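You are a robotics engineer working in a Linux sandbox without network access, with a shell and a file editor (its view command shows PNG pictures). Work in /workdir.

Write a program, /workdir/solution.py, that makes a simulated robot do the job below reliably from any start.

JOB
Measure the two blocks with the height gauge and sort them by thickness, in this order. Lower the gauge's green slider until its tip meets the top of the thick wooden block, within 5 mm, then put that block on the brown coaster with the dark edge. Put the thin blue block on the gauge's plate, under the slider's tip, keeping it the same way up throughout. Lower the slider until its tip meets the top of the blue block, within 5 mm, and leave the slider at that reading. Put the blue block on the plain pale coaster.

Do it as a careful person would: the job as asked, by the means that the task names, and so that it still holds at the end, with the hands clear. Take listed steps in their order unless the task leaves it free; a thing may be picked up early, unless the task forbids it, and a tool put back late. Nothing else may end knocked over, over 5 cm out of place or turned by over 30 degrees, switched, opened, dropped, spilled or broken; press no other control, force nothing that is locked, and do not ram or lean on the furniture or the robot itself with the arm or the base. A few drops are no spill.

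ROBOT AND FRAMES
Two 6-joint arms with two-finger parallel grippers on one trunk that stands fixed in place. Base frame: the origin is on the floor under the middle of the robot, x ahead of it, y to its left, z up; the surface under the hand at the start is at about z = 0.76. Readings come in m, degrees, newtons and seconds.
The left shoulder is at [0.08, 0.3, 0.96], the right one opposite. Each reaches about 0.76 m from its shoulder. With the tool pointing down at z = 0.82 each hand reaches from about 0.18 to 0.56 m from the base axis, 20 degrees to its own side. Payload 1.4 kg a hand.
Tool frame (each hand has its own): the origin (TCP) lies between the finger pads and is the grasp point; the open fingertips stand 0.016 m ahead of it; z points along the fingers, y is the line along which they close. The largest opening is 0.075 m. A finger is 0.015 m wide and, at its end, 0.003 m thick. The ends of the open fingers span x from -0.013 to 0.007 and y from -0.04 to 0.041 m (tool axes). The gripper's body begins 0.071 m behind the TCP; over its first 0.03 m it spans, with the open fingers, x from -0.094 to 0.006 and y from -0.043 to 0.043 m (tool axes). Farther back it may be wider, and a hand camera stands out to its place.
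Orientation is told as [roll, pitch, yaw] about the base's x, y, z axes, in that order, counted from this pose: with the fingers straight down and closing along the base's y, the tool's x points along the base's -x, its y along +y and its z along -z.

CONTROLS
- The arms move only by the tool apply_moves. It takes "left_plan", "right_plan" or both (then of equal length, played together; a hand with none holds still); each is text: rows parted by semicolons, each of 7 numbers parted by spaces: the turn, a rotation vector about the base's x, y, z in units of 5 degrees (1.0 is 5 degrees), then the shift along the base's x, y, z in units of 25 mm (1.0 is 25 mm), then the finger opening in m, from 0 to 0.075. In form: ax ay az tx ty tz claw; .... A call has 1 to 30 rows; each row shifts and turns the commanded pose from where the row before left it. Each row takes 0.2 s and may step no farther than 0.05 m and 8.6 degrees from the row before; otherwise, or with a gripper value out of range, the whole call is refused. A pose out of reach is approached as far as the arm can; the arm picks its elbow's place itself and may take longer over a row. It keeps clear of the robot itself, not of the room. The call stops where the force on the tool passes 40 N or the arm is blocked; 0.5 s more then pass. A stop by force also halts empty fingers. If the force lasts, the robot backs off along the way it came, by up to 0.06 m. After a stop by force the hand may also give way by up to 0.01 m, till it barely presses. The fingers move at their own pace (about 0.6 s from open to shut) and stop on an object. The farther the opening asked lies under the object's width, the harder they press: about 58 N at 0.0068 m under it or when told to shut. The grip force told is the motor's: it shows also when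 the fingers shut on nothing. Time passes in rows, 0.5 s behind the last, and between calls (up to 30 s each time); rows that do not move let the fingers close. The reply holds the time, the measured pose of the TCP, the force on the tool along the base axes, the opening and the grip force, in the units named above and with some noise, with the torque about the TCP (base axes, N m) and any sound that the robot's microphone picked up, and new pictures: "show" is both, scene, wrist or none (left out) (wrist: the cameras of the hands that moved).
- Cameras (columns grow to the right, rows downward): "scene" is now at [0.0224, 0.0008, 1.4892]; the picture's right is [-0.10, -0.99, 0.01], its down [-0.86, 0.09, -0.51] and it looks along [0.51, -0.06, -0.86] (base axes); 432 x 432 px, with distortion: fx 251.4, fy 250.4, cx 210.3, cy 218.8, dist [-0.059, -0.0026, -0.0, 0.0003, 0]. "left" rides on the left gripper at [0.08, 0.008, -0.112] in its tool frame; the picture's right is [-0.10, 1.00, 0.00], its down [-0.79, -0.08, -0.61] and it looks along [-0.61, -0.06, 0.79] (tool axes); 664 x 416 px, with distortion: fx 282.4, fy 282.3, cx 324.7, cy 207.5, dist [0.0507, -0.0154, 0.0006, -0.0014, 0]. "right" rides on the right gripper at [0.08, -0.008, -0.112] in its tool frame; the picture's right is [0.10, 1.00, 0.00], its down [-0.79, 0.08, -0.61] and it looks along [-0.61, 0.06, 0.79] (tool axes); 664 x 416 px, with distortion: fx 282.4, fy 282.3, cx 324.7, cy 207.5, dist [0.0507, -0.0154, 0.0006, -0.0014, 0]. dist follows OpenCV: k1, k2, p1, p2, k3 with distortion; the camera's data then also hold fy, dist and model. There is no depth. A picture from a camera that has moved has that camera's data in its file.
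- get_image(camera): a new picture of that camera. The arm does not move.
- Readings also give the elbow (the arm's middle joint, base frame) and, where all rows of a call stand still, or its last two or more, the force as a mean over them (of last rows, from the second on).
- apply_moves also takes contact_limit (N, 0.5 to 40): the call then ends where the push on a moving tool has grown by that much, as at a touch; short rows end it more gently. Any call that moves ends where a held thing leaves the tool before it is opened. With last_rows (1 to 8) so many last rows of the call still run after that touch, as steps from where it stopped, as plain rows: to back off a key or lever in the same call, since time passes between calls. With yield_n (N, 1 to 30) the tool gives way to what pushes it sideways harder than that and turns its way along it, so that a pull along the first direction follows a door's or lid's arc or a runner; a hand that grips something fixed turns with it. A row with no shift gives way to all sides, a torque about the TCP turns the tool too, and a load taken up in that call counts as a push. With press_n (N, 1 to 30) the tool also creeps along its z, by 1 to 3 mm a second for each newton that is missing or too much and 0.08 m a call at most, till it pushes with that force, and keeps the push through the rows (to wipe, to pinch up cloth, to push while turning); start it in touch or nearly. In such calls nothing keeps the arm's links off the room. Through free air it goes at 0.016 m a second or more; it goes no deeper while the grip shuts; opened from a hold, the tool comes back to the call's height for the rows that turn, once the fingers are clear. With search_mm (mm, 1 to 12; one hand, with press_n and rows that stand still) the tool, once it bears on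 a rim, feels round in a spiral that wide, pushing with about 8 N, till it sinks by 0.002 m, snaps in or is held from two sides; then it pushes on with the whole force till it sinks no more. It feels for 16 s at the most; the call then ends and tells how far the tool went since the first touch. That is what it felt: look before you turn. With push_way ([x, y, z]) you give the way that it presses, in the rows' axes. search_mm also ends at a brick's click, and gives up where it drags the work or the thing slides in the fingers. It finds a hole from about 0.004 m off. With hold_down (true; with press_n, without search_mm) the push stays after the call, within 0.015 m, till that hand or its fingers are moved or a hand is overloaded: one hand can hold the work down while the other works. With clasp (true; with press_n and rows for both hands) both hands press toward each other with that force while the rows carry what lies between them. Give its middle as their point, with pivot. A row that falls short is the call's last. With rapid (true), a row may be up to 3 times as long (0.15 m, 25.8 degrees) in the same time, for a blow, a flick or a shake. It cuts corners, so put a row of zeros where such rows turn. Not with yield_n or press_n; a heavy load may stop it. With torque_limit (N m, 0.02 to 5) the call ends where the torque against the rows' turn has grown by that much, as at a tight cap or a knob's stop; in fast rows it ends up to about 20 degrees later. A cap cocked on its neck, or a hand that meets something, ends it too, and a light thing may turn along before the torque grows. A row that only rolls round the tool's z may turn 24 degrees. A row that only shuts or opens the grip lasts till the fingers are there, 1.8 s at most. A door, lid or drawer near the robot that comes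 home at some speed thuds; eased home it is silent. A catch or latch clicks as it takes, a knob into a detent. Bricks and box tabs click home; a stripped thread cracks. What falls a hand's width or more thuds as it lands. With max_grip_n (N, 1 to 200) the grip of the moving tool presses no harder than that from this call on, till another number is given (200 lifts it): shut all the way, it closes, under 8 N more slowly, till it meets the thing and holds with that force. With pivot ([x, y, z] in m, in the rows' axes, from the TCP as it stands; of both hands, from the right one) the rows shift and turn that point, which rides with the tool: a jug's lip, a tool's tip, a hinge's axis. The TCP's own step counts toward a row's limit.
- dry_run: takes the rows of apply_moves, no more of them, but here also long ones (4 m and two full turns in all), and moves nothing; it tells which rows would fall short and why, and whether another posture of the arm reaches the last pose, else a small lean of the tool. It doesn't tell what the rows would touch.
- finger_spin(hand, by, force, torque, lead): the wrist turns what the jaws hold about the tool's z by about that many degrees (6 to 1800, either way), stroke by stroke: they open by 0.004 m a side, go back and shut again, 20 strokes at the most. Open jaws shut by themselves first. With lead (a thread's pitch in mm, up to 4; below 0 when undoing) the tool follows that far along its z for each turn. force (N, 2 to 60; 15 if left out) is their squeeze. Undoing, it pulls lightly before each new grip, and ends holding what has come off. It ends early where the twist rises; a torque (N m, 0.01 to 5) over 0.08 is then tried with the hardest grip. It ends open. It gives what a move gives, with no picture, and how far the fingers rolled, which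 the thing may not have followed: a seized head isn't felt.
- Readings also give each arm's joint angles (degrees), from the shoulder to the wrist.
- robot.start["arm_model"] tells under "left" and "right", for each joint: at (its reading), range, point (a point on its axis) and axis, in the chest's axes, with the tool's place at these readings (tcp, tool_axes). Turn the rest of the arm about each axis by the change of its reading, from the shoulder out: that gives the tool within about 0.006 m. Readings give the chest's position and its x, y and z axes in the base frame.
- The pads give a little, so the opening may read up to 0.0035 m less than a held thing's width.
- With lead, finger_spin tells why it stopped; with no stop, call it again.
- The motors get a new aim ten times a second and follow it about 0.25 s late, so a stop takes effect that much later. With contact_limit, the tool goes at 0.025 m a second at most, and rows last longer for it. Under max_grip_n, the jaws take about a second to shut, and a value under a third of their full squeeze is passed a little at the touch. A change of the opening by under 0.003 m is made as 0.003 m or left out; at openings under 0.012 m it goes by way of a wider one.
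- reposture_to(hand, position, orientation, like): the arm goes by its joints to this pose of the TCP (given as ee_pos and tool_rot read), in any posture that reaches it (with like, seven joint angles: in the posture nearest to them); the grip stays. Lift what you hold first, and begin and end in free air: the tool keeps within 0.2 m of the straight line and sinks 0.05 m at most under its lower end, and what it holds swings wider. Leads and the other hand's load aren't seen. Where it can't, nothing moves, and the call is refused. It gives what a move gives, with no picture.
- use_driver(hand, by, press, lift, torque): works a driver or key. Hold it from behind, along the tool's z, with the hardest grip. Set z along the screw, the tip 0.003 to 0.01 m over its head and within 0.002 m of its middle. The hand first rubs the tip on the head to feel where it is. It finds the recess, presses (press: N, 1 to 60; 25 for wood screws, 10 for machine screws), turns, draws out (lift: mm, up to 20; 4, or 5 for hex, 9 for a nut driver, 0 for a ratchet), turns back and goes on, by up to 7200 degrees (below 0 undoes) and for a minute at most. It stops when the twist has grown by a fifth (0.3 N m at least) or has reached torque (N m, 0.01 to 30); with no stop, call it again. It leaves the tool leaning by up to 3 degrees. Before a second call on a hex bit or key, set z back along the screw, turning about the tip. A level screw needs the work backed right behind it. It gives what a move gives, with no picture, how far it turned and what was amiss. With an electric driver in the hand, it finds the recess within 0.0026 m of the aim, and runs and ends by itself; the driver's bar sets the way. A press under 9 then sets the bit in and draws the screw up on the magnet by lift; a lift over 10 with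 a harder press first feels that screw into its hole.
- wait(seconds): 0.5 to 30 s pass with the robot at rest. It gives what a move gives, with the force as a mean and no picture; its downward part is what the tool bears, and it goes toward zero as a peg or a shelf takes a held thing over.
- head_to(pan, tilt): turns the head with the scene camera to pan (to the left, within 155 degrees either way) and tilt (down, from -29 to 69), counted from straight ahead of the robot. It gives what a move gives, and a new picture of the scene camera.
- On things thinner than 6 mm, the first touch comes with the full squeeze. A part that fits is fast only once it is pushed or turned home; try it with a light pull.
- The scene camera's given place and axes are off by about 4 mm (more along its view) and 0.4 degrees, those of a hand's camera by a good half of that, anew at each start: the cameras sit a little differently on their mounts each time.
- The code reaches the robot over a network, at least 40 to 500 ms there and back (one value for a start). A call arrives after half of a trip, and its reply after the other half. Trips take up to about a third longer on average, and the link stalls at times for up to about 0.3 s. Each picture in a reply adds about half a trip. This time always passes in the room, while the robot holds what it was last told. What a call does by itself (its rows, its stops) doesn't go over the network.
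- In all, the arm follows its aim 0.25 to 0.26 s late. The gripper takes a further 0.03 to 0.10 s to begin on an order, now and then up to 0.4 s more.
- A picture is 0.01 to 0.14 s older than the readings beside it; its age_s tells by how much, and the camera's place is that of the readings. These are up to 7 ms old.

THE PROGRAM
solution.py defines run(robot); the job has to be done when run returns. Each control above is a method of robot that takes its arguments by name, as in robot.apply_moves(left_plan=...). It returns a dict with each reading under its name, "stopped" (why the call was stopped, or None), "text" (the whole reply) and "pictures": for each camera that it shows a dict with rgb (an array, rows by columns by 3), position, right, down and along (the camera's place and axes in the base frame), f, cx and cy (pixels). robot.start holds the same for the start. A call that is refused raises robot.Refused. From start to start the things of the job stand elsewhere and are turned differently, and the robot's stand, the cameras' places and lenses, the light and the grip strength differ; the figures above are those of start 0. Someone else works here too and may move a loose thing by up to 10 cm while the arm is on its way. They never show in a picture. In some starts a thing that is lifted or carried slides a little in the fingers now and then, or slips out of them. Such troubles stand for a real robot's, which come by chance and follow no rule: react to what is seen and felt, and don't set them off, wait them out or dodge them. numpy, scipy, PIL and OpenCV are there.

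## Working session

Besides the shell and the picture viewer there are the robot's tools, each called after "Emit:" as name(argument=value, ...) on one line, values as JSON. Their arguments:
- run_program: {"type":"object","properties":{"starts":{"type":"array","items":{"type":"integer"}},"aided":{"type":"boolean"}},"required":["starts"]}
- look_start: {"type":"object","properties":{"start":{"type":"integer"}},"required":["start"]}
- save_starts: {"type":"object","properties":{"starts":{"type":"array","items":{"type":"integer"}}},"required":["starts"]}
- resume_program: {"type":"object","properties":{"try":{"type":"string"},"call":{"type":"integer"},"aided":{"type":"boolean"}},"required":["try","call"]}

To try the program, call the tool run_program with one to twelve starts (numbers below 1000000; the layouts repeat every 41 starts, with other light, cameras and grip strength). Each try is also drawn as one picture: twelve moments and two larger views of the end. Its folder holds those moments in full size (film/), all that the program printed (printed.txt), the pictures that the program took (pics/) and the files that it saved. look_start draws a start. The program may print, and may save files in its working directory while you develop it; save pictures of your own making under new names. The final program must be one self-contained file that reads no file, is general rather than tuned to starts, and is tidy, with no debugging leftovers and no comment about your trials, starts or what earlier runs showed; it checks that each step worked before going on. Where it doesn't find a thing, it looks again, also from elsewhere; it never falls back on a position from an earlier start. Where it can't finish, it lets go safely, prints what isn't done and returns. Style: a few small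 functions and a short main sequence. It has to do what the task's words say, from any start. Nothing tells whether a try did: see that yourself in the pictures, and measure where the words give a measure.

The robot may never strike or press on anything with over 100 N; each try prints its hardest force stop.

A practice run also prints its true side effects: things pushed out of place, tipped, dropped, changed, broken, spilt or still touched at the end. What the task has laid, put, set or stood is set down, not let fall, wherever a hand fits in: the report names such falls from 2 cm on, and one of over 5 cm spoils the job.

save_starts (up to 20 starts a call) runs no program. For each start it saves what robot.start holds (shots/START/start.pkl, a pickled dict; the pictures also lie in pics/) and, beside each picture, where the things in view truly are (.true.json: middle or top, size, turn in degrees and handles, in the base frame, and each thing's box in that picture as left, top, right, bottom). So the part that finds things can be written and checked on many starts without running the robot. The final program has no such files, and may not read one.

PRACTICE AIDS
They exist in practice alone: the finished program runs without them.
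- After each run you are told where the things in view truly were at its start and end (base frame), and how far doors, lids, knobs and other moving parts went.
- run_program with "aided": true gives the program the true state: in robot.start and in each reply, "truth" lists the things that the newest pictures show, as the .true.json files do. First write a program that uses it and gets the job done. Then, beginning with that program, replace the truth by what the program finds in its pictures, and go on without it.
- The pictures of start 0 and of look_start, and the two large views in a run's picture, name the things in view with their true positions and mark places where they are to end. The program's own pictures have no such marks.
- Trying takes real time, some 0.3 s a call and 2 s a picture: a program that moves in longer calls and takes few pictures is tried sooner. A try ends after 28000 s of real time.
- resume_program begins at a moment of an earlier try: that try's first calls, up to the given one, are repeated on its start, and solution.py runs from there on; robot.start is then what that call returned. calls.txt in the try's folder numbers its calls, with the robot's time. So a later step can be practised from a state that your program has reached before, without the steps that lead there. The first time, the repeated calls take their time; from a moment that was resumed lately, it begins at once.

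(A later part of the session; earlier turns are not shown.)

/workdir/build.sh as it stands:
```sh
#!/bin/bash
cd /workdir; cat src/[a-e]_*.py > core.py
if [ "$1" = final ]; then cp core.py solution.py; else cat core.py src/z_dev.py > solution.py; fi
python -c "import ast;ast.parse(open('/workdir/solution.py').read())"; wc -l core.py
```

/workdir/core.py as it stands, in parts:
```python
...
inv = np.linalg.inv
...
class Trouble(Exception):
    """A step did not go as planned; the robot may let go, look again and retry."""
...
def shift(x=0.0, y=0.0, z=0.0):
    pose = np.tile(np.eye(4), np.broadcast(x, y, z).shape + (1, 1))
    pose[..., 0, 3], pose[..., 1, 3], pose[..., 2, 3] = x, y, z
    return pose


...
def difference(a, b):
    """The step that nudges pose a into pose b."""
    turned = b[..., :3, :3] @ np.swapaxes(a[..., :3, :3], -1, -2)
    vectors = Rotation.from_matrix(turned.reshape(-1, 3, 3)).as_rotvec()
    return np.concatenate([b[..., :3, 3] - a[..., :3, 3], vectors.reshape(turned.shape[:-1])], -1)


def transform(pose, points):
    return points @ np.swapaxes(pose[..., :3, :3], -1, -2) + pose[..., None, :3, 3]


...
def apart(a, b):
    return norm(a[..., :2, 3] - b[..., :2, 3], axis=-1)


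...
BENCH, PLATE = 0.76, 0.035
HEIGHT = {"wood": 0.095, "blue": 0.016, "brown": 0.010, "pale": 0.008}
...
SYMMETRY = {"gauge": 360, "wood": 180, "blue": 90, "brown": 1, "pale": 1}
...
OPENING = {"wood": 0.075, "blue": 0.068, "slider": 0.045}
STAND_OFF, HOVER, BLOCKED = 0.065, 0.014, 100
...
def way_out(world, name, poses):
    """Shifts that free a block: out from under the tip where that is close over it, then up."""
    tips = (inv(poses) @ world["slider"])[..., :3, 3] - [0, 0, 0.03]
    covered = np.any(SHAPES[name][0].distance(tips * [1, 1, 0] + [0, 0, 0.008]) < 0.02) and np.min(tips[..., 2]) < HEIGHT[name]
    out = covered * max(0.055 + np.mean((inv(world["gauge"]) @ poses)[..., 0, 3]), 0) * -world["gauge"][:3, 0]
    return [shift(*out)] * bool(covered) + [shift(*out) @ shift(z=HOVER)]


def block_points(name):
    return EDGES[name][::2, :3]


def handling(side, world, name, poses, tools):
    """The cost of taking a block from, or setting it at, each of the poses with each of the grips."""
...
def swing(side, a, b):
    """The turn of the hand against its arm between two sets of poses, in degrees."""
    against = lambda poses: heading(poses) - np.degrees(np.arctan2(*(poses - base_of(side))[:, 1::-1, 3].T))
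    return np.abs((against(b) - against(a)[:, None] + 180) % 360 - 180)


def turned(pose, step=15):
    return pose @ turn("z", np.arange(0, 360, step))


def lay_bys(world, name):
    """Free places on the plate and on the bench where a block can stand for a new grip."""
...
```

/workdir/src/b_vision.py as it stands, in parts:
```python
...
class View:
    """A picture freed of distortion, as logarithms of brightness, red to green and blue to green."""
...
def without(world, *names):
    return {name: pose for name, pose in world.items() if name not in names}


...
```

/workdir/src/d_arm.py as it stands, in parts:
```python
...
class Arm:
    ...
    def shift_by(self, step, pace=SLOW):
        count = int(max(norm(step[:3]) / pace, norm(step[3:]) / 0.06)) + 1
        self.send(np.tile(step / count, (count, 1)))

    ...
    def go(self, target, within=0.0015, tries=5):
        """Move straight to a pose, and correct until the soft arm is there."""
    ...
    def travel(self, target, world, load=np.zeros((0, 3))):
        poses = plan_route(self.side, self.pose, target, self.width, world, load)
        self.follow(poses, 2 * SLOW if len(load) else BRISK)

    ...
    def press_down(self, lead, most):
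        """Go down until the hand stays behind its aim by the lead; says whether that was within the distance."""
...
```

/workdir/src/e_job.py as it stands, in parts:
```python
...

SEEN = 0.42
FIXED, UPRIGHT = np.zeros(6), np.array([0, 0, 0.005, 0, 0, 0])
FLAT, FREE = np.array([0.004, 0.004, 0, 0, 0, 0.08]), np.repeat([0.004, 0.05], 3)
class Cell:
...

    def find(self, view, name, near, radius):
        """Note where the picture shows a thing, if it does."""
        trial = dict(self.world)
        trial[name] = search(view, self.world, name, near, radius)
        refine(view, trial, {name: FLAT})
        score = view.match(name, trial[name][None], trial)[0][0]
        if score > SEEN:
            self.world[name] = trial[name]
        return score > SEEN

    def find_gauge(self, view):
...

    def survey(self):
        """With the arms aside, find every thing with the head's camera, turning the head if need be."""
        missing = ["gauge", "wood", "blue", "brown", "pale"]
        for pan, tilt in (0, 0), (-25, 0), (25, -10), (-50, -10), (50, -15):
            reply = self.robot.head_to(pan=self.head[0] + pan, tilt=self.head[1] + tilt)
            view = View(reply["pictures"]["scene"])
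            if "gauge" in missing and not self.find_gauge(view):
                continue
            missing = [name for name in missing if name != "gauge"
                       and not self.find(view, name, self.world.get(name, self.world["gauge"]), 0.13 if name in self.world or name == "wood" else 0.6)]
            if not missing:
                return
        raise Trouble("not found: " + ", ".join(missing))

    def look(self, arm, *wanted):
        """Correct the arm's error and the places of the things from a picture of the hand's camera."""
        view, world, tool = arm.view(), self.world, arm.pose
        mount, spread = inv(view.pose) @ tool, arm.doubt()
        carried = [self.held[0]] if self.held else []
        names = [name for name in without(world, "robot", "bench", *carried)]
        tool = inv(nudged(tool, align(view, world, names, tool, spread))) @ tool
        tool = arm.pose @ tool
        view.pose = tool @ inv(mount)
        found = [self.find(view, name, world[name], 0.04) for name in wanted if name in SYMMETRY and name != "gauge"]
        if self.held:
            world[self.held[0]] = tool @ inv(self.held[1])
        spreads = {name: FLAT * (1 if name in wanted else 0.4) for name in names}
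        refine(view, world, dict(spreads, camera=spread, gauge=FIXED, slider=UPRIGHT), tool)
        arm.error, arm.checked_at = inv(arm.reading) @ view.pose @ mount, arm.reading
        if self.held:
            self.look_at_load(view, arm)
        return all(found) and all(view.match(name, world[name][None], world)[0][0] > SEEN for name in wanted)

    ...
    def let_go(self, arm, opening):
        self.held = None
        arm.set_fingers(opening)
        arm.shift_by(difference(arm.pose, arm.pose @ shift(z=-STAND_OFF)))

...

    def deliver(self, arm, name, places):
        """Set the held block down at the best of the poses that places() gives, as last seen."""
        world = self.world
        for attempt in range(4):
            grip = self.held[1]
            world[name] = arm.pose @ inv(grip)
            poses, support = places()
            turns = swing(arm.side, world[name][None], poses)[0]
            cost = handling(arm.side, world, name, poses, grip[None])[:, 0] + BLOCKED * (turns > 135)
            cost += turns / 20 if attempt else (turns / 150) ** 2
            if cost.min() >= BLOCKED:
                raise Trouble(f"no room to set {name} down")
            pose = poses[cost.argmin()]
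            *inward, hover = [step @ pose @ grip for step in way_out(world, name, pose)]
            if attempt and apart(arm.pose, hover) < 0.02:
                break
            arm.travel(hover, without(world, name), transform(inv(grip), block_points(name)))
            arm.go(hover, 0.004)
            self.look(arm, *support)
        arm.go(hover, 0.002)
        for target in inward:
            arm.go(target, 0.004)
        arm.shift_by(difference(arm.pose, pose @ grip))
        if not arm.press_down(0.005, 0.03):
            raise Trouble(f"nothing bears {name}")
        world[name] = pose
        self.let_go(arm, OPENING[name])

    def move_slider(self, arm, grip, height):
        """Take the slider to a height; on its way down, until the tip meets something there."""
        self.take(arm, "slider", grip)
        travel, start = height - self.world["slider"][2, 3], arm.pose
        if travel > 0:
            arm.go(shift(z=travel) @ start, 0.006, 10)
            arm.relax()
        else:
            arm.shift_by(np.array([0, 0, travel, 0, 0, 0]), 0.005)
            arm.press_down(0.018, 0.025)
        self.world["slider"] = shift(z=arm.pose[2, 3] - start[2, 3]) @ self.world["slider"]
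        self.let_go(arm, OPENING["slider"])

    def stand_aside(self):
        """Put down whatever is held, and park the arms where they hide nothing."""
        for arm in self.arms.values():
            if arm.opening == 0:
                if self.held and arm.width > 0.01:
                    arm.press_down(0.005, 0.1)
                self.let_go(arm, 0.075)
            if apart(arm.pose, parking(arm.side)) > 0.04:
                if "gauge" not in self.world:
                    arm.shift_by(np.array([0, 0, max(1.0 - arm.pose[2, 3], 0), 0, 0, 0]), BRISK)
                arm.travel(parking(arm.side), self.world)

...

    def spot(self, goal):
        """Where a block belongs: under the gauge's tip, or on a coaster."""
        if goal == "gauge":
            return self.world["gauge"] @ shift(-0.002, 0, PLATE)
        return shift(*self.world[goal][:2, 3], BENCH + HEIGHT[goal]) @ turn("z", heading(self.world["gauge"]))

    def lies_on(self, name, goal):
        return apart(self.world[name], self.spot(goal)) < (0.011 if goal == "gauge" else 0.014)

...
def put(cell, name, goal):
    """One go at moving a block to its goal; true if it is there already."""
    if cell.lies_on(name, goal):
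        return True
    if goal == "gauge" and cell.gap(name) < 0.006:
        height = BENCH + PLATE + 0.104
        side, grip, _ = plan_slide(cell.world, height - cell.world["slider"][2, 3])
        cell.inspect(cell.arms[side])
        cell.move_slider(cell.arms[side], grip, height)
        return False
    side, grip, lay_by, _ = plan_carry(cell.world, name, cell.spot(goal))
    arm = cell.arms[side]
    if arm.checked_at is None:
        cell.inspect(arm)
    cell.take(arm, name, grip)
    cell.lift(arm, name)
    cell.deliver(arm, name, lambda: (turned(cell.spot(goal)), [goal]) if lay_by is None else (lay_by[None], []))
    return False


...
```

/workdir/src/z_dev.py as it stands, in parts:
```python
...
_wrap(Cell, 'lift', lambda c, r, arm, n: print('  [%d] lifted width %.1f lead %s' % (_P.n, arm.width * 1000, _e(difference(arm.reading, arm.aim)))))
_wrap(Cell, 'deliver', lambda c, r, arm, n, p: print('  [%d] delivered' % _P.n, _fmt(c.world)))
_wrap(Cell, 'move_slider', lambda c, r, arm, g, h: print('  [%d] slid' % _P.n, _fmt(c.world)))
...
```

```bash
cd /workdir; python - <<'E'
def sub(f,a,b):
    s=open(f).read(); assert s.count(a)==1,(f,a,s.count(a)); open(f,'w').write(s.replace(a,b))
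def between(f,a,b,new):
    s=open(f).read(); i=s.index(a); j=s.index(b,i); open(f,'w').write(s[:i]+new+s[j:])
f='src/e_job.py'
between(f,'    def survey(self)','    def look(self','''    def survey(self):
        """Find every thing with the head's camera: near where it was, then farther off and with the head turned."""
        missing, world = ["gauge", "wood", "blue", "brown", "pale"], self.world
        near = {"wood", *world}
        for pan, tilt in (0, 0), (0, 0), (-25, 0), (25, -10), (-50, -10), (50, -15):
            view = View(self.robot.head_to(pan=self.head[0] + pan, tilt=self.head[1] + tilt)["pictures"]["scene"])
            if "gauge" in missing and not self.find_gauge(view):
                continue
            missing = [name for name in missing if name != "gauge" and
                       not self.find(view, name, world.get(name, world["gauge"]), 0.13 if name in near else 0.6)]
            near = ()
            if not missing:
                return
        raise Trouble("not found: " + ", ".join(missing))

''')
between(f,'    def deliver(self','    def move_slider','''    def deliver(self, arm, support, places):
        """Set the held block down at the handiest of the places, which are given in the support's frame."""
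        world, name = self.world, self.held[0]
        for attempt in range(4):
            grip, poses = self.held[1], world[support] @ places
            world[name] = arm.pose @ inv(grip)
            turns = swing(arm.side, world[name][None], poses)[0]
            cost = handling(arm.side, world, name, poses, grip[None])[:, 0] + BLOCKED * (turns > 135)
            cost += turns / 20 + 100 * apart(poses, world[name]) if attempt else (turns / 150) ** 2
            if cost.min() >= BLOCKED:
                raise Trouble(f"no room to set {name} down")
            pose = poses[cost.argmin()]
            *inward, hover = [step @ pose @ grip for step in way_out(world, name, pose)]
            if attempt and apart(arm.pose, hover) < 0.02:
                break
            arm.travel(hover, without(world, name), transform(inv(grip), block_points(name)))
            arm.go(hover, 0.004)
            if not self.look(arm, *{support} - {"bench"}):
                raise Trouble(f"{support} is no longer where it was")
        arm.go(hover, 0.002)
        for target in inward:
            arm.go(target, 0.004)
        arm.shift_by(difference(arm.pose, pose @ grip))
        if not arm.press_down(0.005, 0.03):
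            raise Trouble(f"nothing bears {name}")
        world[name] = pose
        self.let_go(arm, OPENING[name])

    def unload(self, arm):
        """Get rid of what the fingers hold: at a lay-by, or else where it is."""
        if self.held and arm.width > 0.01:
            try:
                places = np.concatenate([turned(pose) for pose in lay_bys(self.world, self.held[0])])
                return self.deliver(arm, "bench", inv(self.world["bench"]) @ places)
            except Trouble:
                arm.press_down(0.005, 0.1)
        self.let_go(arm, 0.075)

''')
sub(f,'''                if self.held and arm.width > 0.01:
                    arm.press_down(0.005, 0.1)
                self.let_go(arm, 0.075)
''','''                self.unload(arm)
''')
between(f,'    def spot(self','    def lies_on','''    def spot(self, goal):
        return self.world[goal] @ SPOTS[goal]

''')
sub(f,'''    cell.deliver(arm, name, lambda: (turned(cell.spot(goal)), [goal]) if lay_by is None else (lay_by[None], []))
''','''    if lay_by is None:
        cell.deliver(arm, goal, turned(SPOTS[goal]))
    else:
        cell.deliver(arm, "bench", inv(cell.world["bench"]) @ lay_by[None])
''')
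sub(f,'''SEEN = 0.42
''','''SEEN, GLIMPSED = 0.42, 0.3
# Where a block belongs on each support.
SPOTS = {"gauge": shift(-0.002, 0, PLATE), "brown": shift(z=HEIGHT["brown"]), "pale": shift(z=HEIGHT["pale"])}
''')
sub(f,'def find(self, view, name, near, radius):','def find(self, view, name, near, radius, enough=SEEN):')
sub(f,'''        if score > SEEN:
            self.world[name] = trial[name]
        return score > SEEN''','''        if score > enough:
            self.world[name] = trial[name]
        return score > enough''')
sub(f,'''        found = [self.find(view, name, world[name], 0.04) for name in wanted if name in SYMMETRY and name != "gauge"]
        if self.held:
            world[self.held[0]] = tool @ inv(self.held[1])
''','''        enough = GLIMPSED if self.held else SEEN
        if self.held:
            world[self.held[0]] = tool @ inv(self.held[1])
        found = [self.find(view, name, world[name], 0.04, enough) for name in wanted if name not in ("gauge", "slider")]
''')
sub(f,'world)[0][0] > SEEN for name in wanted','world)[0][0] > enough for name in wanted')
sub('src/z_dev.py',"lambda c, r, arm, n, p: print('  [%d] delivered","lambda c, r, arm, n, p: print('  [%d] delivered")
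E
./build.sh
```

```text
930 core.py
```

Emit:
run_program(starts=[6,8], aided=true)

```text
start 6: the program ran to its end; ended at 402 s after 171 calls; force stops 0; side effects: none; picture: runs/008_start6/film.png
truly, at the start (base frame, m): gauge slider middle [0.579, -0.021, 0.926], slid to 0.0015 (shut 0.0, open 0.109); wood block middle [0.523, 0.042, 0.842], turned -135.0 degrees; coaster middle [0.46, -0.163, 0.765], turned -135.0 degrees; printed mounting block middle [0.418, -0.039, 0.768], turned -56.0 degrees; gauge plate top [0.527, 0.039, 0.795], turned -135.0 degrees; birch coaster blank middle [0.346, -0.276, 0.764], turned -52.0 degrees; whip finisher middle [0.438, -0.343, 0.764], turned -131.0 degrees; resin head fly middle [0.454, -0.428, 0.775], turned -135.0 degrees; dubbing pick middle [0.328, -0.442, 0.764], turned -140.0 degrees; bead head hook middle [0.528, -0.224, 0.762], turned 135.0 degrees; cork pad middle [0.467, -0.438, 0.766], turned -135.0 degrees; resin head fly middle [0.474, -0.448, 0.775], turned -135.0 degrees; ultraviolet torch switch middle [0.575, -0.337, 0.792], turned to -18.0 degrees (shut -18.0, open 18.0); ultraviolet torch middle [0.576, -0.336, 0.773], turned -60.0 degrees; gauge clear button middle [0.437, 0.058, 0.778], slid to -0.0 (shut 0.0, open 0.003); blue block hole neck middle [0.418, -0.039, 0.771], slid to -0.0 (shut 0.0, open 0.005)
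truly, at the end (base frame, m): gauge slider middle [0.579, -0.021, 0.915], slid to 0.0124 (shut 0.0, open 0.109); wood block middle [0.475, -0.16, 0.817], turned -154.0 degrees; coaster middle [0.46, -0.163, 0.765], turned -135.0 degrees; printed mounting block middle [0.533, 0.049, 0.803], turned -60.0 degrees; gauge plate top [0.527, 0.039, 0.795], turned -135.0 degrees; birch coaster blank middle [0.346, -0.276, 0.764], turned -52.0 degrees; fly reel middle [0.281, -0.536, 0.783], turned -135.0 degrees; line winder crank middle [0.317, -0.685, 0.854], turned to 0.0 degrees (shut 0.0, open 360.0); fly reel middle [0.19, -0.628, 0.783], turned -135.0 degrees; line winder zero button middle [0.272, -0.668, 0.792], slid to -0.0 (shut 0.0, open 0.003); dubbing pick middle [0.328, -0.442, 0.764], turned -140.0 degrees; line winder supply spool middle [0.431, -0.672, 0.854], turned to 0.0 degrees (shut 0.0, open 360.0); line winder cradle middle [0.424, -0.594, 0.794], turned to 0.0 degrees (shut 0.0, open 360.0); resin head fly middle [0.454, -0.428, 0.775], turned -135.0 degrees; resin head fly middle [0.474, -0.448, 0.775], turned -135.0 degrees; cork pad middle [0.467, -0.438, 0.766], turned -135.0 degrees
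truly, parts that move: gauge slider slides from 0 (shut) to 109 (open) mm: 1.5 at the start, 1.5 to 15 on the way, 12.4 at the end; ultraviolet torch switch turns from -18 (shut) to 18 (open) degrees: -18 at the start, -18 to -18 on the way, -18 at the end; gauge clear button slides from 0 (shut) to 3 (open) mm: -0 at the start, -0 to -0 on the way, -0 at the end; blue block hole neck slides from 0 (shut) to 5 (open) mm: -0 at the start, -0 to -0 on the way, 0 at the end; line winder cradle turns from 0 (shut) to 360 (open) degrees: 0 at the start, 0 to 0 on the way, 0 at the end; line winder crank turns from 0 (shut) to 360 (open) degrees: 0 at the start, 0 to 0 on the way, 0 at the end; line winder supply spool turns from 0 (shut) to 360 (open) degrees: 0 at the start, 0 to 0 on the way, 0 at the end; rotary vise crank turns from 0 (shut) to 360 (open) degrees: 0 at the start, 0 to 0 on the way, 0 at the end
br(466 -166 760 -45) pa(353 -281 760 -46) rd 97.5 
    [159] travel left to [ 200.  500. 1020.] off [ 6.1 -1.6  0.7] [ 1.  -0.7 -1.5]
[160] t=346 survey ga(535 35 760 -45) wo(478 -164 770 -156) bl(540 44 795 -55) br(465 -166 760 -45) pa(354 -280 760 -45) rd 97.5 | ga 0.70/0.79 sl 0.69/0.91 wo 0.61/1.00 bl 0.66/1.00 br 0.68/0.63 pa 0.76/1.00
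  plan slide left [ 0.9  0.  -0.5] [ 95.  -45.   25.5] 0.5445937100358313
    [161] travel left to [456.1 113.8 981.4] off [-7.6  5.2 -2.6] [0.5 1.1 1.5]
  [162] look left ('gauge', 'slider', 'blue') -> True E [-8.6 -1.1 -7. ] [-0.6 -2.7  0.4] | ga 0.70/0.67 sl 0.76/0.93 wo 0.67/1.00 bl 0.67/1.00 br 0.70/0.54 pa 0.53/1.00
        ga(535 35 760 -45) wo(480 -163 770 -156) bl(541 47 795 -61) br(466 -166 760 -45) pa(353 -280 760 -45) rd 98.1 
    [163] travel left to [ 200.  500. 1020.] off [ 7.3 -3.3  2.9] [ 0.8 -0.6 -1.3]
[164] t=365 survey ga(535 35 760 -45) wo(479 -164 770 -155) bl(540 44 795 -55) br(465 -166 760 -45) pa(354 -280 760 -45) rd 98.1 | ga 0.70/0.80 sl 0.69/0.91 wo 0.61/1.00 bl 0.67/1.00 br 0.68/0.63 pa 0.75/1.00
  plan slide left [ 0.9  0.  -0.5] [ 95.  -45.   25.5] 0.544922603903955
    [165] travel left to [456.1 113.7 981.4] off [-4.5  0.9 -0.1] [0.5 0.5 1.4]
  [166] look left ('gauge', 'slider', 'blue') -> True E [-8.9 -1.6 -7.2] [-0.7 -2.6  0.3] | ga 0.70/0.66 sl 0.76/0.93 wo 0.67/1.00 bl 0.67/0.97 br 0.71/0.54 pa 0.50/1.00
        ga(535 35 760 -45) wo(481 -164 770 -156) bl(541 46 795 -61) br(465 -166 760 -45) pa(352 -280 760 -45) rd 98.1 
    [167] travel left to [ 200.  500. 1020.] off [ 4.  -1.9  1.1] [ 0.6 -0.6 -1.4]
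[168] t=384 survey ga(535 35 760 -45) wo(477 -164 770 -155) bl(540 44 795 -55) br(465 -166 760 -46) pa(354 -280 760 -46) rd 98.1 | ga 0.70/0.80 sl 0.69/0.91 wo 0.61/1.00 bl 0.66/1.00 br 0.69/0.63 pa 0.76/1.00
  plan slide left [ 0.9  0.  -0.5] [ 95.  -45.   25.5] 0.5456949038049358
    [169] travel left to [456.2 113.6 981.4] off [-5.5  1.4 -1.1] [0.6 0.9 1.2]
  [170] look left ('gauge', 'slider', 'blue') -> True E [-8.2 -1.5 -7.2] [-0.7 -2.7  0.4] | ga 0.70/0.66 sl 0.77/0.93 wo 0.65/1.00 bl 0.67/1.00 br 0.71/0.54 pa 0.51/1.00
        ga(535 35 760 -45) wo(480 -163 770 -156) bl(541 47 795 -61) br(466 -166 760 -46) pa(352 -280 760 -46) rd 98.1 
    [171] travel left to [ 200.  500. 1020.] off [ 4.9 -2.1  1.8] [ 0.7 -0.8 -1. ]
not done: measure the blue block; put the blue block on the pale coaster; see that the wooden block is still on the brown coaster
calls 171 sim time 401.4 cpu 63

start 8: the program ran to its end; ended at 334 s after 157 calls; force stops 0; side effects: none; picture: runs/008_start8/film.png
truly, at the start (base frame, m): gauge slider middle [0.474, 0.395, 0.926], slid to 0.0015 (shut 0.0, open 0.109); wood block middle [0.39, 0.4, 0.842], turned -90.0 degrees; coaster middle [0.481, 0.244, 0.765], turned 104.0 degrees; printed mounting block middle [0.364, 0.273, 0.768], turned -1.0 degrees; birch coaster blank middle [0.493, 0.053, 0.764], turned 34.0 degrees; wax applicator middle [0.39, -0.34, 0.78], turned -90.0 degrees; line wax tin middle [0.5, -0.35, 0.77], turned -90.0 degrees; fly reel middle [0.628, -0.31, 0.783], turned -90.0 degrees; fly reel middle [0.628, -0.18, 0.783], turned -90.0 degrees; gauge clear button middle [0.318, 0.35, 0.778], slid to -0.0 (shut 0.0, open 0.003); dubbing pick middle [0.594, -0.08, 0.764], turned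 -95.0 degrees; height gauge middle [0.43, 0.4, 0.89], turned -90.0 degrees; line winder crank middle [0.759, -0.26, 0.854], turned to 0.0 degrees (shut 0.0, open 360.0); line winder cradle middle [0.77, -0.12, 0.794], turned to 0.0 degrees (shut 0.0, open 360.0); resin head fly middle [0.673, 0.018, 0.775], turned -90.0 degrees; bobbin holder middle [0.606, 0.641, 0.767], turned -98.0 degrees
truly, at the end (base frame, m): gauge slider middle [0.475, 0.395, 0.834], slid to 0.0929 (shut 0.0, open 0.109); wood block middle [0.486, 0.241, 0.817], turned -105.0 degrees; coaster middle [0.481, 0.244, 0.765], turned 104.0 degrees; printed mounting block middle [0.502, 0.044, 0.776], turned -37.0 degrees; gauge plate top [0.395, 0.4, 0.795], turned -90.0 degrees; birch coaster blank middle [0.493, 0.053, 0.764], turned 34.0 degrees; wax applicator middle [0.39, -0.34, 0.78], turned -90.0 degrees; height gauge middle [0.43, 0.4, 0.89], turned -90.0 degrees; line wax tin middle [0.5, -0.35, 0.77], turned -90.0 degrees
truly, parts that move: gauge slider slides from 0 (shut) to 109 (open) mm: 1.5 at the start, 1.4 to 94.2 on the way, 92.9 at the end; gauge clear button slides from 0 (shut) to 3 (open) mm: -0 at the start, -0 to -0 on the way, -0 at the end; line winder crank turns from 0 (shut) to 360 (open) degrees: 0 at the start, 0 to 0 on the way, 0 at the end; line winder cradle turns from 0 (shut) to 360 (open) degrees: 0 at the start, 0 to 0 on the way, 0 at the end; rotary vise crank turns from 0 (shut) to 360 (open) degrees: 0 at the start, 0 to 0 on the way, 0 at the end; rotary vise cam lever turns from 0 (shut) to 70 (open) degrees: 70 at the start, 70 to 70 on the way, 70 at the end; ultraviolet torch switch turns from -18 (shut) to 18 (open) degrees: -18 at the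 start, -18 to -18 on the way, -18 at the end; blue block hole neck slides from 0 (shut) to 5 (open) mm: -0 at the start, -0 to -0 on the way, 0 at the end
l(507 41 768 -44) br(477 242 760 -0) pa(494 52 760 -1) rd 15.9 | ga 0.73/0.79 sl 0.72/0.92 wo 0.66/1.00 bl 0.65/1.00 br 0.68/0.45 pa 0.56/0.96
  plan carry blue left tilt 40 [-8.4 -0.  21.4] None 2.377934170706792
    [135] travel left to [470.3  75.4 839.2] off [ 1.  -2.6  5.8] [0.1 0.2 0.7]
  [136] look left ('blue',) -> True E [ 0.5  0.7 -1.5] [-1.4 -6.   1.3] | ga 0.00/0.00 sl 0.00/0.00 wo 0.00/0.02 bl 0.68/1.00 br 0.00/0.00 pa 0.85/0.87
        ga(393 400 760 0) wo(481 239 770 -105) bl(506 43 768 -44) br(477 242 760 -0) pa(494 51 760 -1) rd 15.9 
    [138] go off [ 1.5 -0.2 -0.6] [-0.1 -0.5 -0.1]
    [139] go off [0.2 1.6 1.5] [-0.3 -0.  -0.2]
    [140] go off [-0.2 -0.6  0.7] [-0.2  0.2 -0.2]
  [141] took blue left width 40.8 off [ 1.  -1.7  0.9] [-0.3  0.1 -0.2]
      TRUTH blue (0.507, 0.042, 0.768, -45.0, 0) -> (0.501, 0.043, 0.768, -45.0, 1)
    [144] go off [-1.2  0.9 -1.8] [ 0.1  0.3 -0.1]
  [144] lifted width 40.8 lead [ 4.7 -4.1 13.9] [-0.6 -1.2 -0. ]
      TRUTH blue (0.501, 0.043, 0.768, -45.0, 1) -> (0.496, 0.048, 0.787, -33.0, 1)
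    [145] travel left to [488.7  54.4 804.3] off [ 2.5 -1.8  6.2] [-0.  -0.6 -0.1]
    [146] go off [-0.5  0.2  1.8] [ 0.1 -0.1 -0.2]
  [147] look left ('pale',) -> True E [-1.8  0.6 -2.3] [-0.6 -6.8  1. ] | ga 0.00/0.00 sl 0.00/0.00 wo 0.00/0.00 bl 0.63/0.53 br 0.00/0.00 pa 0.74/0.81
        ga(393 400 760 0) wo(481 239 770 -105) bl(492 51 784 -29) br(477 242 760 -0) pa(495 52 760 -3) rd 15.9 grip change [ 4.2 -1.  -0.7] [-1.8 -5.8 -2.1]
      TRUTH blue (0.496, 0.048, 0.787, -33.0, 1) -> (0.497, 0.047, 0.785, -36.0, 5)
    [149] go off [-0.3 -0.7  0.1] [-0.2 -0.  -0.3]
      TRUTH blue (0.497, 0.047, 0.785, -36.0, 5) -> (0.501, 0.045, 0.768, -37.0, 6)
    [152] pressed True at [499.8  49.  795.7]
      TRUTH blue (0.501, 0.045, 0.768, -37.0, 6) -> (0.502, 0.044, 0.768, -37.0, 0)
  [154] delivered ga(393 400 760 0) wo(481 239 770 -105) bl(495 52 768 -33) br(477 242 760 -0) pa(495 52 760 -3) rd 15.9
    [155] travel left to [ 200.  500. 1020.] off [-0.6  2.1  2.2] [-0.3 -0.  -0.5]
[156] t=329 survey ga(393 400 760 -0) wo(481 239 770 -105) bl(502 43 768 -40) br(477 242 760 0) pa(495 52 760 -3) rd 15.9 | ga 0.73/0.79 sl 0.72/0.92 wo 0.66/1.00 bl 0.64/1.00 br 0.69/0.45 pa 0.54/1.00
[157] t=334 survey ga(393 399 760 0) wo(481 239 770 -105) bl(502 43 768 -41) br(477 242 760 0) pa(495 52 760 -3) rd 15.9 | ga 0.73/0.79 sl 0.72/0.92 wo 0.66/1.00 bl 0.63/1.00 br 0.69/0.45 pa 0.54/1.00
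done
calls 157 sim time 333.5 cpu 50
```

```bash
cd /workdir; sed -n '25,125p' runs/008_start6/printed.txt | cut -c1-230
```

```text
    [30] travel right to [ 200. -500. 1020.] off [ 3.1 -1.8  6.4] [-0.9 -0.7  0.2]
[31] t=69 survey ga(535 35 760 -45) wo(527 36 795 -133) bl(428 -43 760 -55) br(464 -166 760 -46) pa(354 -280 760 -45) rd 94.7 | ga 0.68/0.76 sl 0.68/0.91 wo 0.73/0.97 bl 0.82/1.00 br 0.61/1.00 pa 0.75/1.00
  plan carry wood right tilt 45 [32. -0. 73.] None 0.8088279469600804
    [33] travel right to [473.4 -20.1 914. ] off [-0.9 -1.   3.2] [-0.3  0.2 -0.9]
  [34] look right ('wood',) -> True E [  7.2 -13.3   1.6] [1.8 1.7 2.2] | ga 0.57/0.45 sl 0.62/0.59 wo 0.71/1.00 bl 0.00/0.00 br 0.00/0.00 pa 0.00/0.00
        ga(535 35 760 -45) wo(530 38 795 -134) bl(428 -43 760 -55) br(464 -166 760 -46) pa(354 -280 760 -45) rd 95.2 
    [38] go off [ 0.5  0.5 -0.7] [-0.1 -0.  -0.1]
    [40] go off [0.5 0.5 0.3] [-0.  -0.2  0.1]
    [41] go off [ 0.8 -0.4  0.4] [-0.1 -0.1  0.1]
  [42] took wood right width 44.6 off [2.1 0.2 1.5] [ 0.3 -0.3 -0.3]
      TRUTH reading 98.1
      TRUTH wood (0.523, 0.042, 0.795, -135.0, 0) -> (0.5, 0.069, 0.795, -136.0, 3)
      TRUTH wood (0.5, 0.069, 0.795, -136.0, 3) -> (0.491, 0.077, 0.795, -135.0, 0)
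    [45] go off [1.4 0.7 0.8] [ 0.5 -0.1 -0.1]
      TRUTH wood (0.491, 0.077, 0.795, -135.0, 0) -> (0.486, 0.074, 0.795, -136.0, 0)
    [52] go off [ 0.1 -0.3 -0.4] [ 0.1 -0.1  0.3]
  [52] lifted width 44.6 lead [ 9.  10.4 19.5] [ 2.6 -3.4  0.2]
      TRUTH wood (0.486, 0.074, 0.795, -136.0, 0) -> (0.457, -0.146, 0.782, -151.0, 2)
    [53] travel right to [ 438.1 -181.7  858.5] off [-1.2  9.5  8.6] [ 0.5 -0.9  0.2]
      TRUTH wood (0.457, -0.146, 0.782, -151.0, 2) -> (0.457, -0.157, 0.774, -152.0, 1)
    [54] go off [-0.4 -0.7 -0.3] [-0.   0.  -0.3]
  [55] look right ('brown',) -> True E [ 3.4 -9.4  5.7] [1.6 1.8 2.6] | ga 0.44/0.32 sl 0.41/0.19 wo 0.55/0.57 bl 0.76/1.00 br 0.42/0.49 pa 0.00/0.00
        ga(535 35 760 -45) wo(463 -160 776 -149) bl(426 -42 760 -55) br(464 -168 760 -47) pa(354 -280 760 -45) rd 97.4 grip change [7.  1.4 3.5] [-1.1  0.6 -1.9]
      TRUTH wood (0.457, -0.157, 0.774, -152.0, 1) -> (0.457, -0.165, 0.773, -154.0, 1)
    [58] go off [-0.6  0.   1.8] [ 0.1 -0.3  0. ]
      TRUTH wood (0.457, -0.165, 0.773, -154.0, 1) -> (0.462, -0.165, 0.77, -154.0, 3)
      TRUTH wood (0.462, -0.165, 0.77, -154.0, 3) -> (0.468, -0.163, 0.77, -154.0, 4)
      TRUTH wood (0.468, -0.163, 0.77, -154.0, 4) -> (0.473, -0.161, 0.77, -154.0, 6)
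    [63] pressed True at [ 452.5 -181.3  855.9]
      TRUTH wood (0.473, -0.161, 0.77, -154.0, 6) -> (0.475, -0.16, 0.77, -154.0, 0)
  [65] delivered ga(535 35 760 -45) wo(464 -168 770 -152) bl(426 -42 760 -55) br(464 -168 760 -47) pa(354 -280 760 -45) rd 97.4
    [66] travel right to [ 200. -500. 1020.] off [-2.4 -0.3 -4.7] [0.5 0.1 0.5]
[67] t=138 survey ga(535 35 760 -45) wo(479 -164 770 -157) bl(427 -43 760 -60) br(465 -166 760 -47) pa(354 -280 760 -46) rd 97.4 | ga 0.70/0.79 sl 0.70/0.91 wo 0.62/1.00 bl 0.81/1.00 br 0.68/0.64 pa 0.74/1.00
[68] t=142 survey ga(535 35 760 -45) wo(477 -164 770 -155) bl(426 -43 760 -54) br(465 -166 760 -47) pa(354 -280 760 -45) rd 97.4 | ga 0.70/0.79 sl 0.71/0.91 wo 0.61/1.00 bl 0.82/1.00 br 0.68/0.63 pa 0.75/1.00
  plan carry blue right tilt 56 [  0.  -18.9  19.6] None 2.5396897298603642
    [70] travel right to [366.8 -85.3 815.9] off [-4.1 -3.8  1.9] [ 0.2  0.1 -0.5]
  [71] look right ('blue',) -> True E [  6.  -11.    3.9] [3.  1.8 2.4] | ga 0.32/0.31 sl 0.48/0.41 wo 0.73/0.73 bl 0.71/1.00 br 0.54/0.63 pa 0.00/0.00
        ga(535 35 760 -45) wo(479 -164 770 -155) bl(423 -42 760 -58) br(464 -167 760 -47) pa(354 -280 760 -45) rd 97.2 
    [73] go off [2.2 0.2 0.4] [ 0.2 -0.5  0. ]
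    [74] go off [-1.9  0.8  2. ] [0.1 0.2 0. ]
    [76] go off [-0.5  0.5 -1.2] [-0.2  0.2  0. ]
  [77] took blue right width 41.2 off [1.1 0.3 0.1] [ 0.1 -0.2 -0.2]
    [80] go off [-0.2  0.4  0.2] [0. 0. 0.]
  [80] lifted width 41.2 lead [0.7 0.  3.9] [ 0.2 -0.3  0. ]
      TRUTH blue (0.418, -0.039, 0.76, -56.0, 0) -> (0.527, 0.045, 0.815, -74.0, 2)
    [81] travel right to [516.4  31.2 828.7] off [-2.7 -0.2  5.4] [ 0.5 -0.9  0.5]
    [82] go off [-0.   0.9  0. ] [-0.2  0.2 -0.1]
  [83] look right ('gauge',) -> True E [  7.5 -12.3   1.9] [1.8 0.1 1.8] | ga 0.46/0.53 sl -0.00/0.01 wo 0.00/0.00 bl 0.63/0.50 br 0.00/0.00 pa 0.00/0.00
        ga(535 35 760 -45) wo(479 -164 770 -155) bl(534 36 810 -74) br(464 -167 760 -47) pa(354 -280 760 -45) rd 97.2 grip change [-1.2 -0.1  1. ] [ 0.2  0.6 -0.3]
      TRUTH blue (0.527, 0.045, 0.815, -74.0, 2) -> (0.531, 0.046, 0.81, -75.0, 1)
    [84] go off [ 0.5 -0.2  0.6] [-0.1  0.1  0.1]
      TRUTH blue (0.531, 0.046, 0.81, -75.0, 1) -> (0.538, 0.049, 0.795, -76.0, 1)
    [88] pressed True at [520.7  35.3 814. ]
  [90] delivered ga(535 35 760 -45) wo(479 -164 770 -155) bl(533 36 795 -75) br(464 -167 760 -47) pa(354 -280 760 -45) rd 97.2
    [91] travel right to [ 200. -500. 1020.] off [0.9 1.3 4.9] [-0.2 -0.1 -0.7]
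[92] t=192 survey ga(535 35 760 -45) wo(479 -164 770 -156) bl(546 44 795 -73) br(465 -166 760 -47) pa(354 -280 760 -45) rd 97.2 | ga 0.70/0.79 sl 0.70/0.91 wo 0.62/1.00 bl 0.66/1.00 br 0.67/0.64 pa 0.75/1.00
  plan carry blue left tilt 63 [-20.1  -0.   18.4] None 2.4183978456218473
    [93] travel left to [456.3 113.8 981.4] off [-5.5  1.  -1. ] [0.2 0.9 0.4]
  [94] look left ('gauge',) -> True E [-8.  -1.1 -6.7] [-0.6 -2.8  0.6] | ga 0.70/0.62 sl 0.75/0.93 wo 0.64/1.00 bl 0.50/0.60 br 0.73/0.54 pa 0.49/0.90
        ga(535 35 760 -45) wo(480 -163 770 -157) bl(546 45 795 -73) br(466 -166 760 -47) pa(352 -280 760 -45) rd 98.1 
    [96] travel left to [523.2 119.3 842.9] off [ 1.5 -4.7  2.4] [ 0.1 -0.3 -0.1]
  [97] look left ('blue',) -> True E [ -4.5   1.5 -11. ] [-0.9 -1.1  1.7] | ga 0.39/0.63 sl 0.53/0.75 wo 0.72/0.50 bl 0.48/1.00 br 0.07/0.11 pa 0.35/1.00
        ga(535 35 760 -45) wo(480 -163 770 -157) bl(546 52 795 -69) br(466 -166 760 -47) pa(352 -281 760 -45) rd 100.7 
    [99] go off [ 0.7 -0.9  0.3] [-0.2 -0.2  0.2]
    [101] go off [ 1.5 -0.5  0.3] [-0.  -0.  -0.1]
    [104] go off [ 1.9 -0.9  0.5] [ 0.  -0.4  0.2]
      TRUTH blue (0.538, 0.049, 0.795, -76.0, 1) -> (0.542, 0.048, 0.795, -68.0, 0)
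  [105] took blue left width 41.2 off [ 1.9 -1.2  0.6] [ 0.  -0.4  0.1]
    [109] go off [ 1.  -0.   1.7] [ 0.1 -0.1 -0.1]
  [109] lifted width 41.2 lead [ 1.2 -1.5  9.4] [-0.5 -1.3 -0.1]
      TRUTH blue (0.542, 0.048, 0.795, -68.0, 0) -> (0.529, 0.035, 0.813, -60.0, 0)
    [110] travel left to [525.7  52.9 828. ] off [-1.4  2.6  2.8] [ 0.1 -0.4 -0.3]
      TRUTH blue (0.529, 0.035, 0.813, -60.0, 0) -> (0.531, 0.031, 0.815, -60.0, 1)
    [113] go off [ 1.1 -1.3  0.7] [-0.  -0.2  0. ]
  [114] look left ('gauge',) -> True E [ -5.5  -0.6 -12. ] [-0.9 -1.9  1. ] | ga 0.37/0.59 sl 0.51/0.31 wo 0.74/0.49 bl 0.49/0.50 br 0.00/0.00 pa 0.40/0.56
        ga(535 35 760 -45) wo(479 -163 770 -157) bl(533 30 812 -59) br(466 -166 760 -47) pa(352 -281 760 -45) rd 102.0 grip change [-2.3 -2.8  3. ] [-0.8 -1.8 -0.7]
      TRUTH blue (0.531, 0.031, 0.815, -60.0, 1) -> (0.532, 0.035, 0.805, -61.0, 3)
    [116] go off [-0.4  0.2 -0.6] [ 0.2  0.  -0. ]
      TRUTH blue (0.532, 0.035, 0.805, -61.0, 3) -> (0.536, 0.035, 0.795, -61.0, 2)
    [119] pressed True at [530.6  56.8 816.3]
  [121] delivered ga(535 35 760 -45) wo(479 -163 770 -157) bl(534 36 795 -60) br(466 -166 760 -47) pa(352 -281 760 -45) rd 102.0
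    [122] travel left to [ 200.  500. 1020.] off [ 0.6 -0.9 -0.5] [-0.5 -0.  -0.8]
[123] t=252 survey ga(535 35 760 -45) wo(476 -164 770 -156) bl(543 29 795 -54) br(465 -166 760 -46) pa(354 -280 760 -45) rd 102.0 | ga 0.70/0.81 sl 0.60/0.91 wo 0.60/1.00 bl 0.65/1.00 br 0.71/0.60 pa 0.75/1.00
  plan carry blue right tilt 63 [ -0.  -20.1  18.4] None 2.373595006458457
    [125] travel right to [479.4 -16.4 842.9] off [-4.4 -4.  -2.8] [-0.5  0.4 -0.2]
  [126] look right ('blue',) -> True E [  7.4 -17.    2.7] [0.2 1.9 1.6] | ga 0.51/0.60 sl 0.52/0.38 wo 0.17/0.21 bl 0.54/1.00 br 0.00/0.00 pa 0.00/0.00
        ga(535 35 760 -45) wo(476 -162 770 -154) bl(543 31 795 -55) br(465 -166 760 -46) pa(354 -280 760 -45) rd 99.1 
    [127] go off [ 1.6  1.9 -0.6] [ 0.  -0.1  0.6]
    [129] go off [ 0.1 -0.1 -1.2] [-0.1 -0.1 -0.2]
    [131] go off [0.2 0.3 0.5] [-0.1  0.1 -0.1]
      TRUTH blue (0.536, 0.035, 0.795, -61.0, 2) -> (0.535, 0.042, 0.795, -56.0, 1)
  [132] took blue right width 41.4 off [ 0.5  0.3 -0.1] [ 0.1  0.1 -0.2]
      TRUTH reading 97.6
    [135] go off [0.2 0.6 1.8] [ 0.3 -0.  -0.3]
  [135] lifted width 41.4 lead [1.  0.5 8.6] [ 0.2 -0.6  0.3]
      TRUTH blue (0.535, 0.042, 0.795, -56.0, 1) -> (0.526, 0.045, 0.812, -60.0, 1)
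    [136] travel right to [516.7  26.6 827.3] off [-1.1 -3.1  3.9] [-0.1 -0.3  0.3]
      TRUTH blue (0.526, 0.045, 0.812, -60.0, 1) -> (0.529, 0.05, 0.818, -61.0, 1)
    [138] go off [-0.   0.5 -2. ] [-0.1  0.2 -0. ]
  [139] look right ('gauge',) -> True E [  7.3 -14.7   3.7] [0.3 1.8 1.1] | ga 0.34/0.58 sl 0.00/0.01 wo 0.00/0.00 bl 0.47/0.50 br 0.00/0.00 pa 0.00/0.00
        ga(535 35 760 -45) wo(476 -162 770 -154) bl(535 43 809 -61) br(465 -166 760 -46) pa(354 -280 760 -45) rd 99.1 grip change [-4.   1.8  2.1] [ 0.8 -3.   0.5]
```

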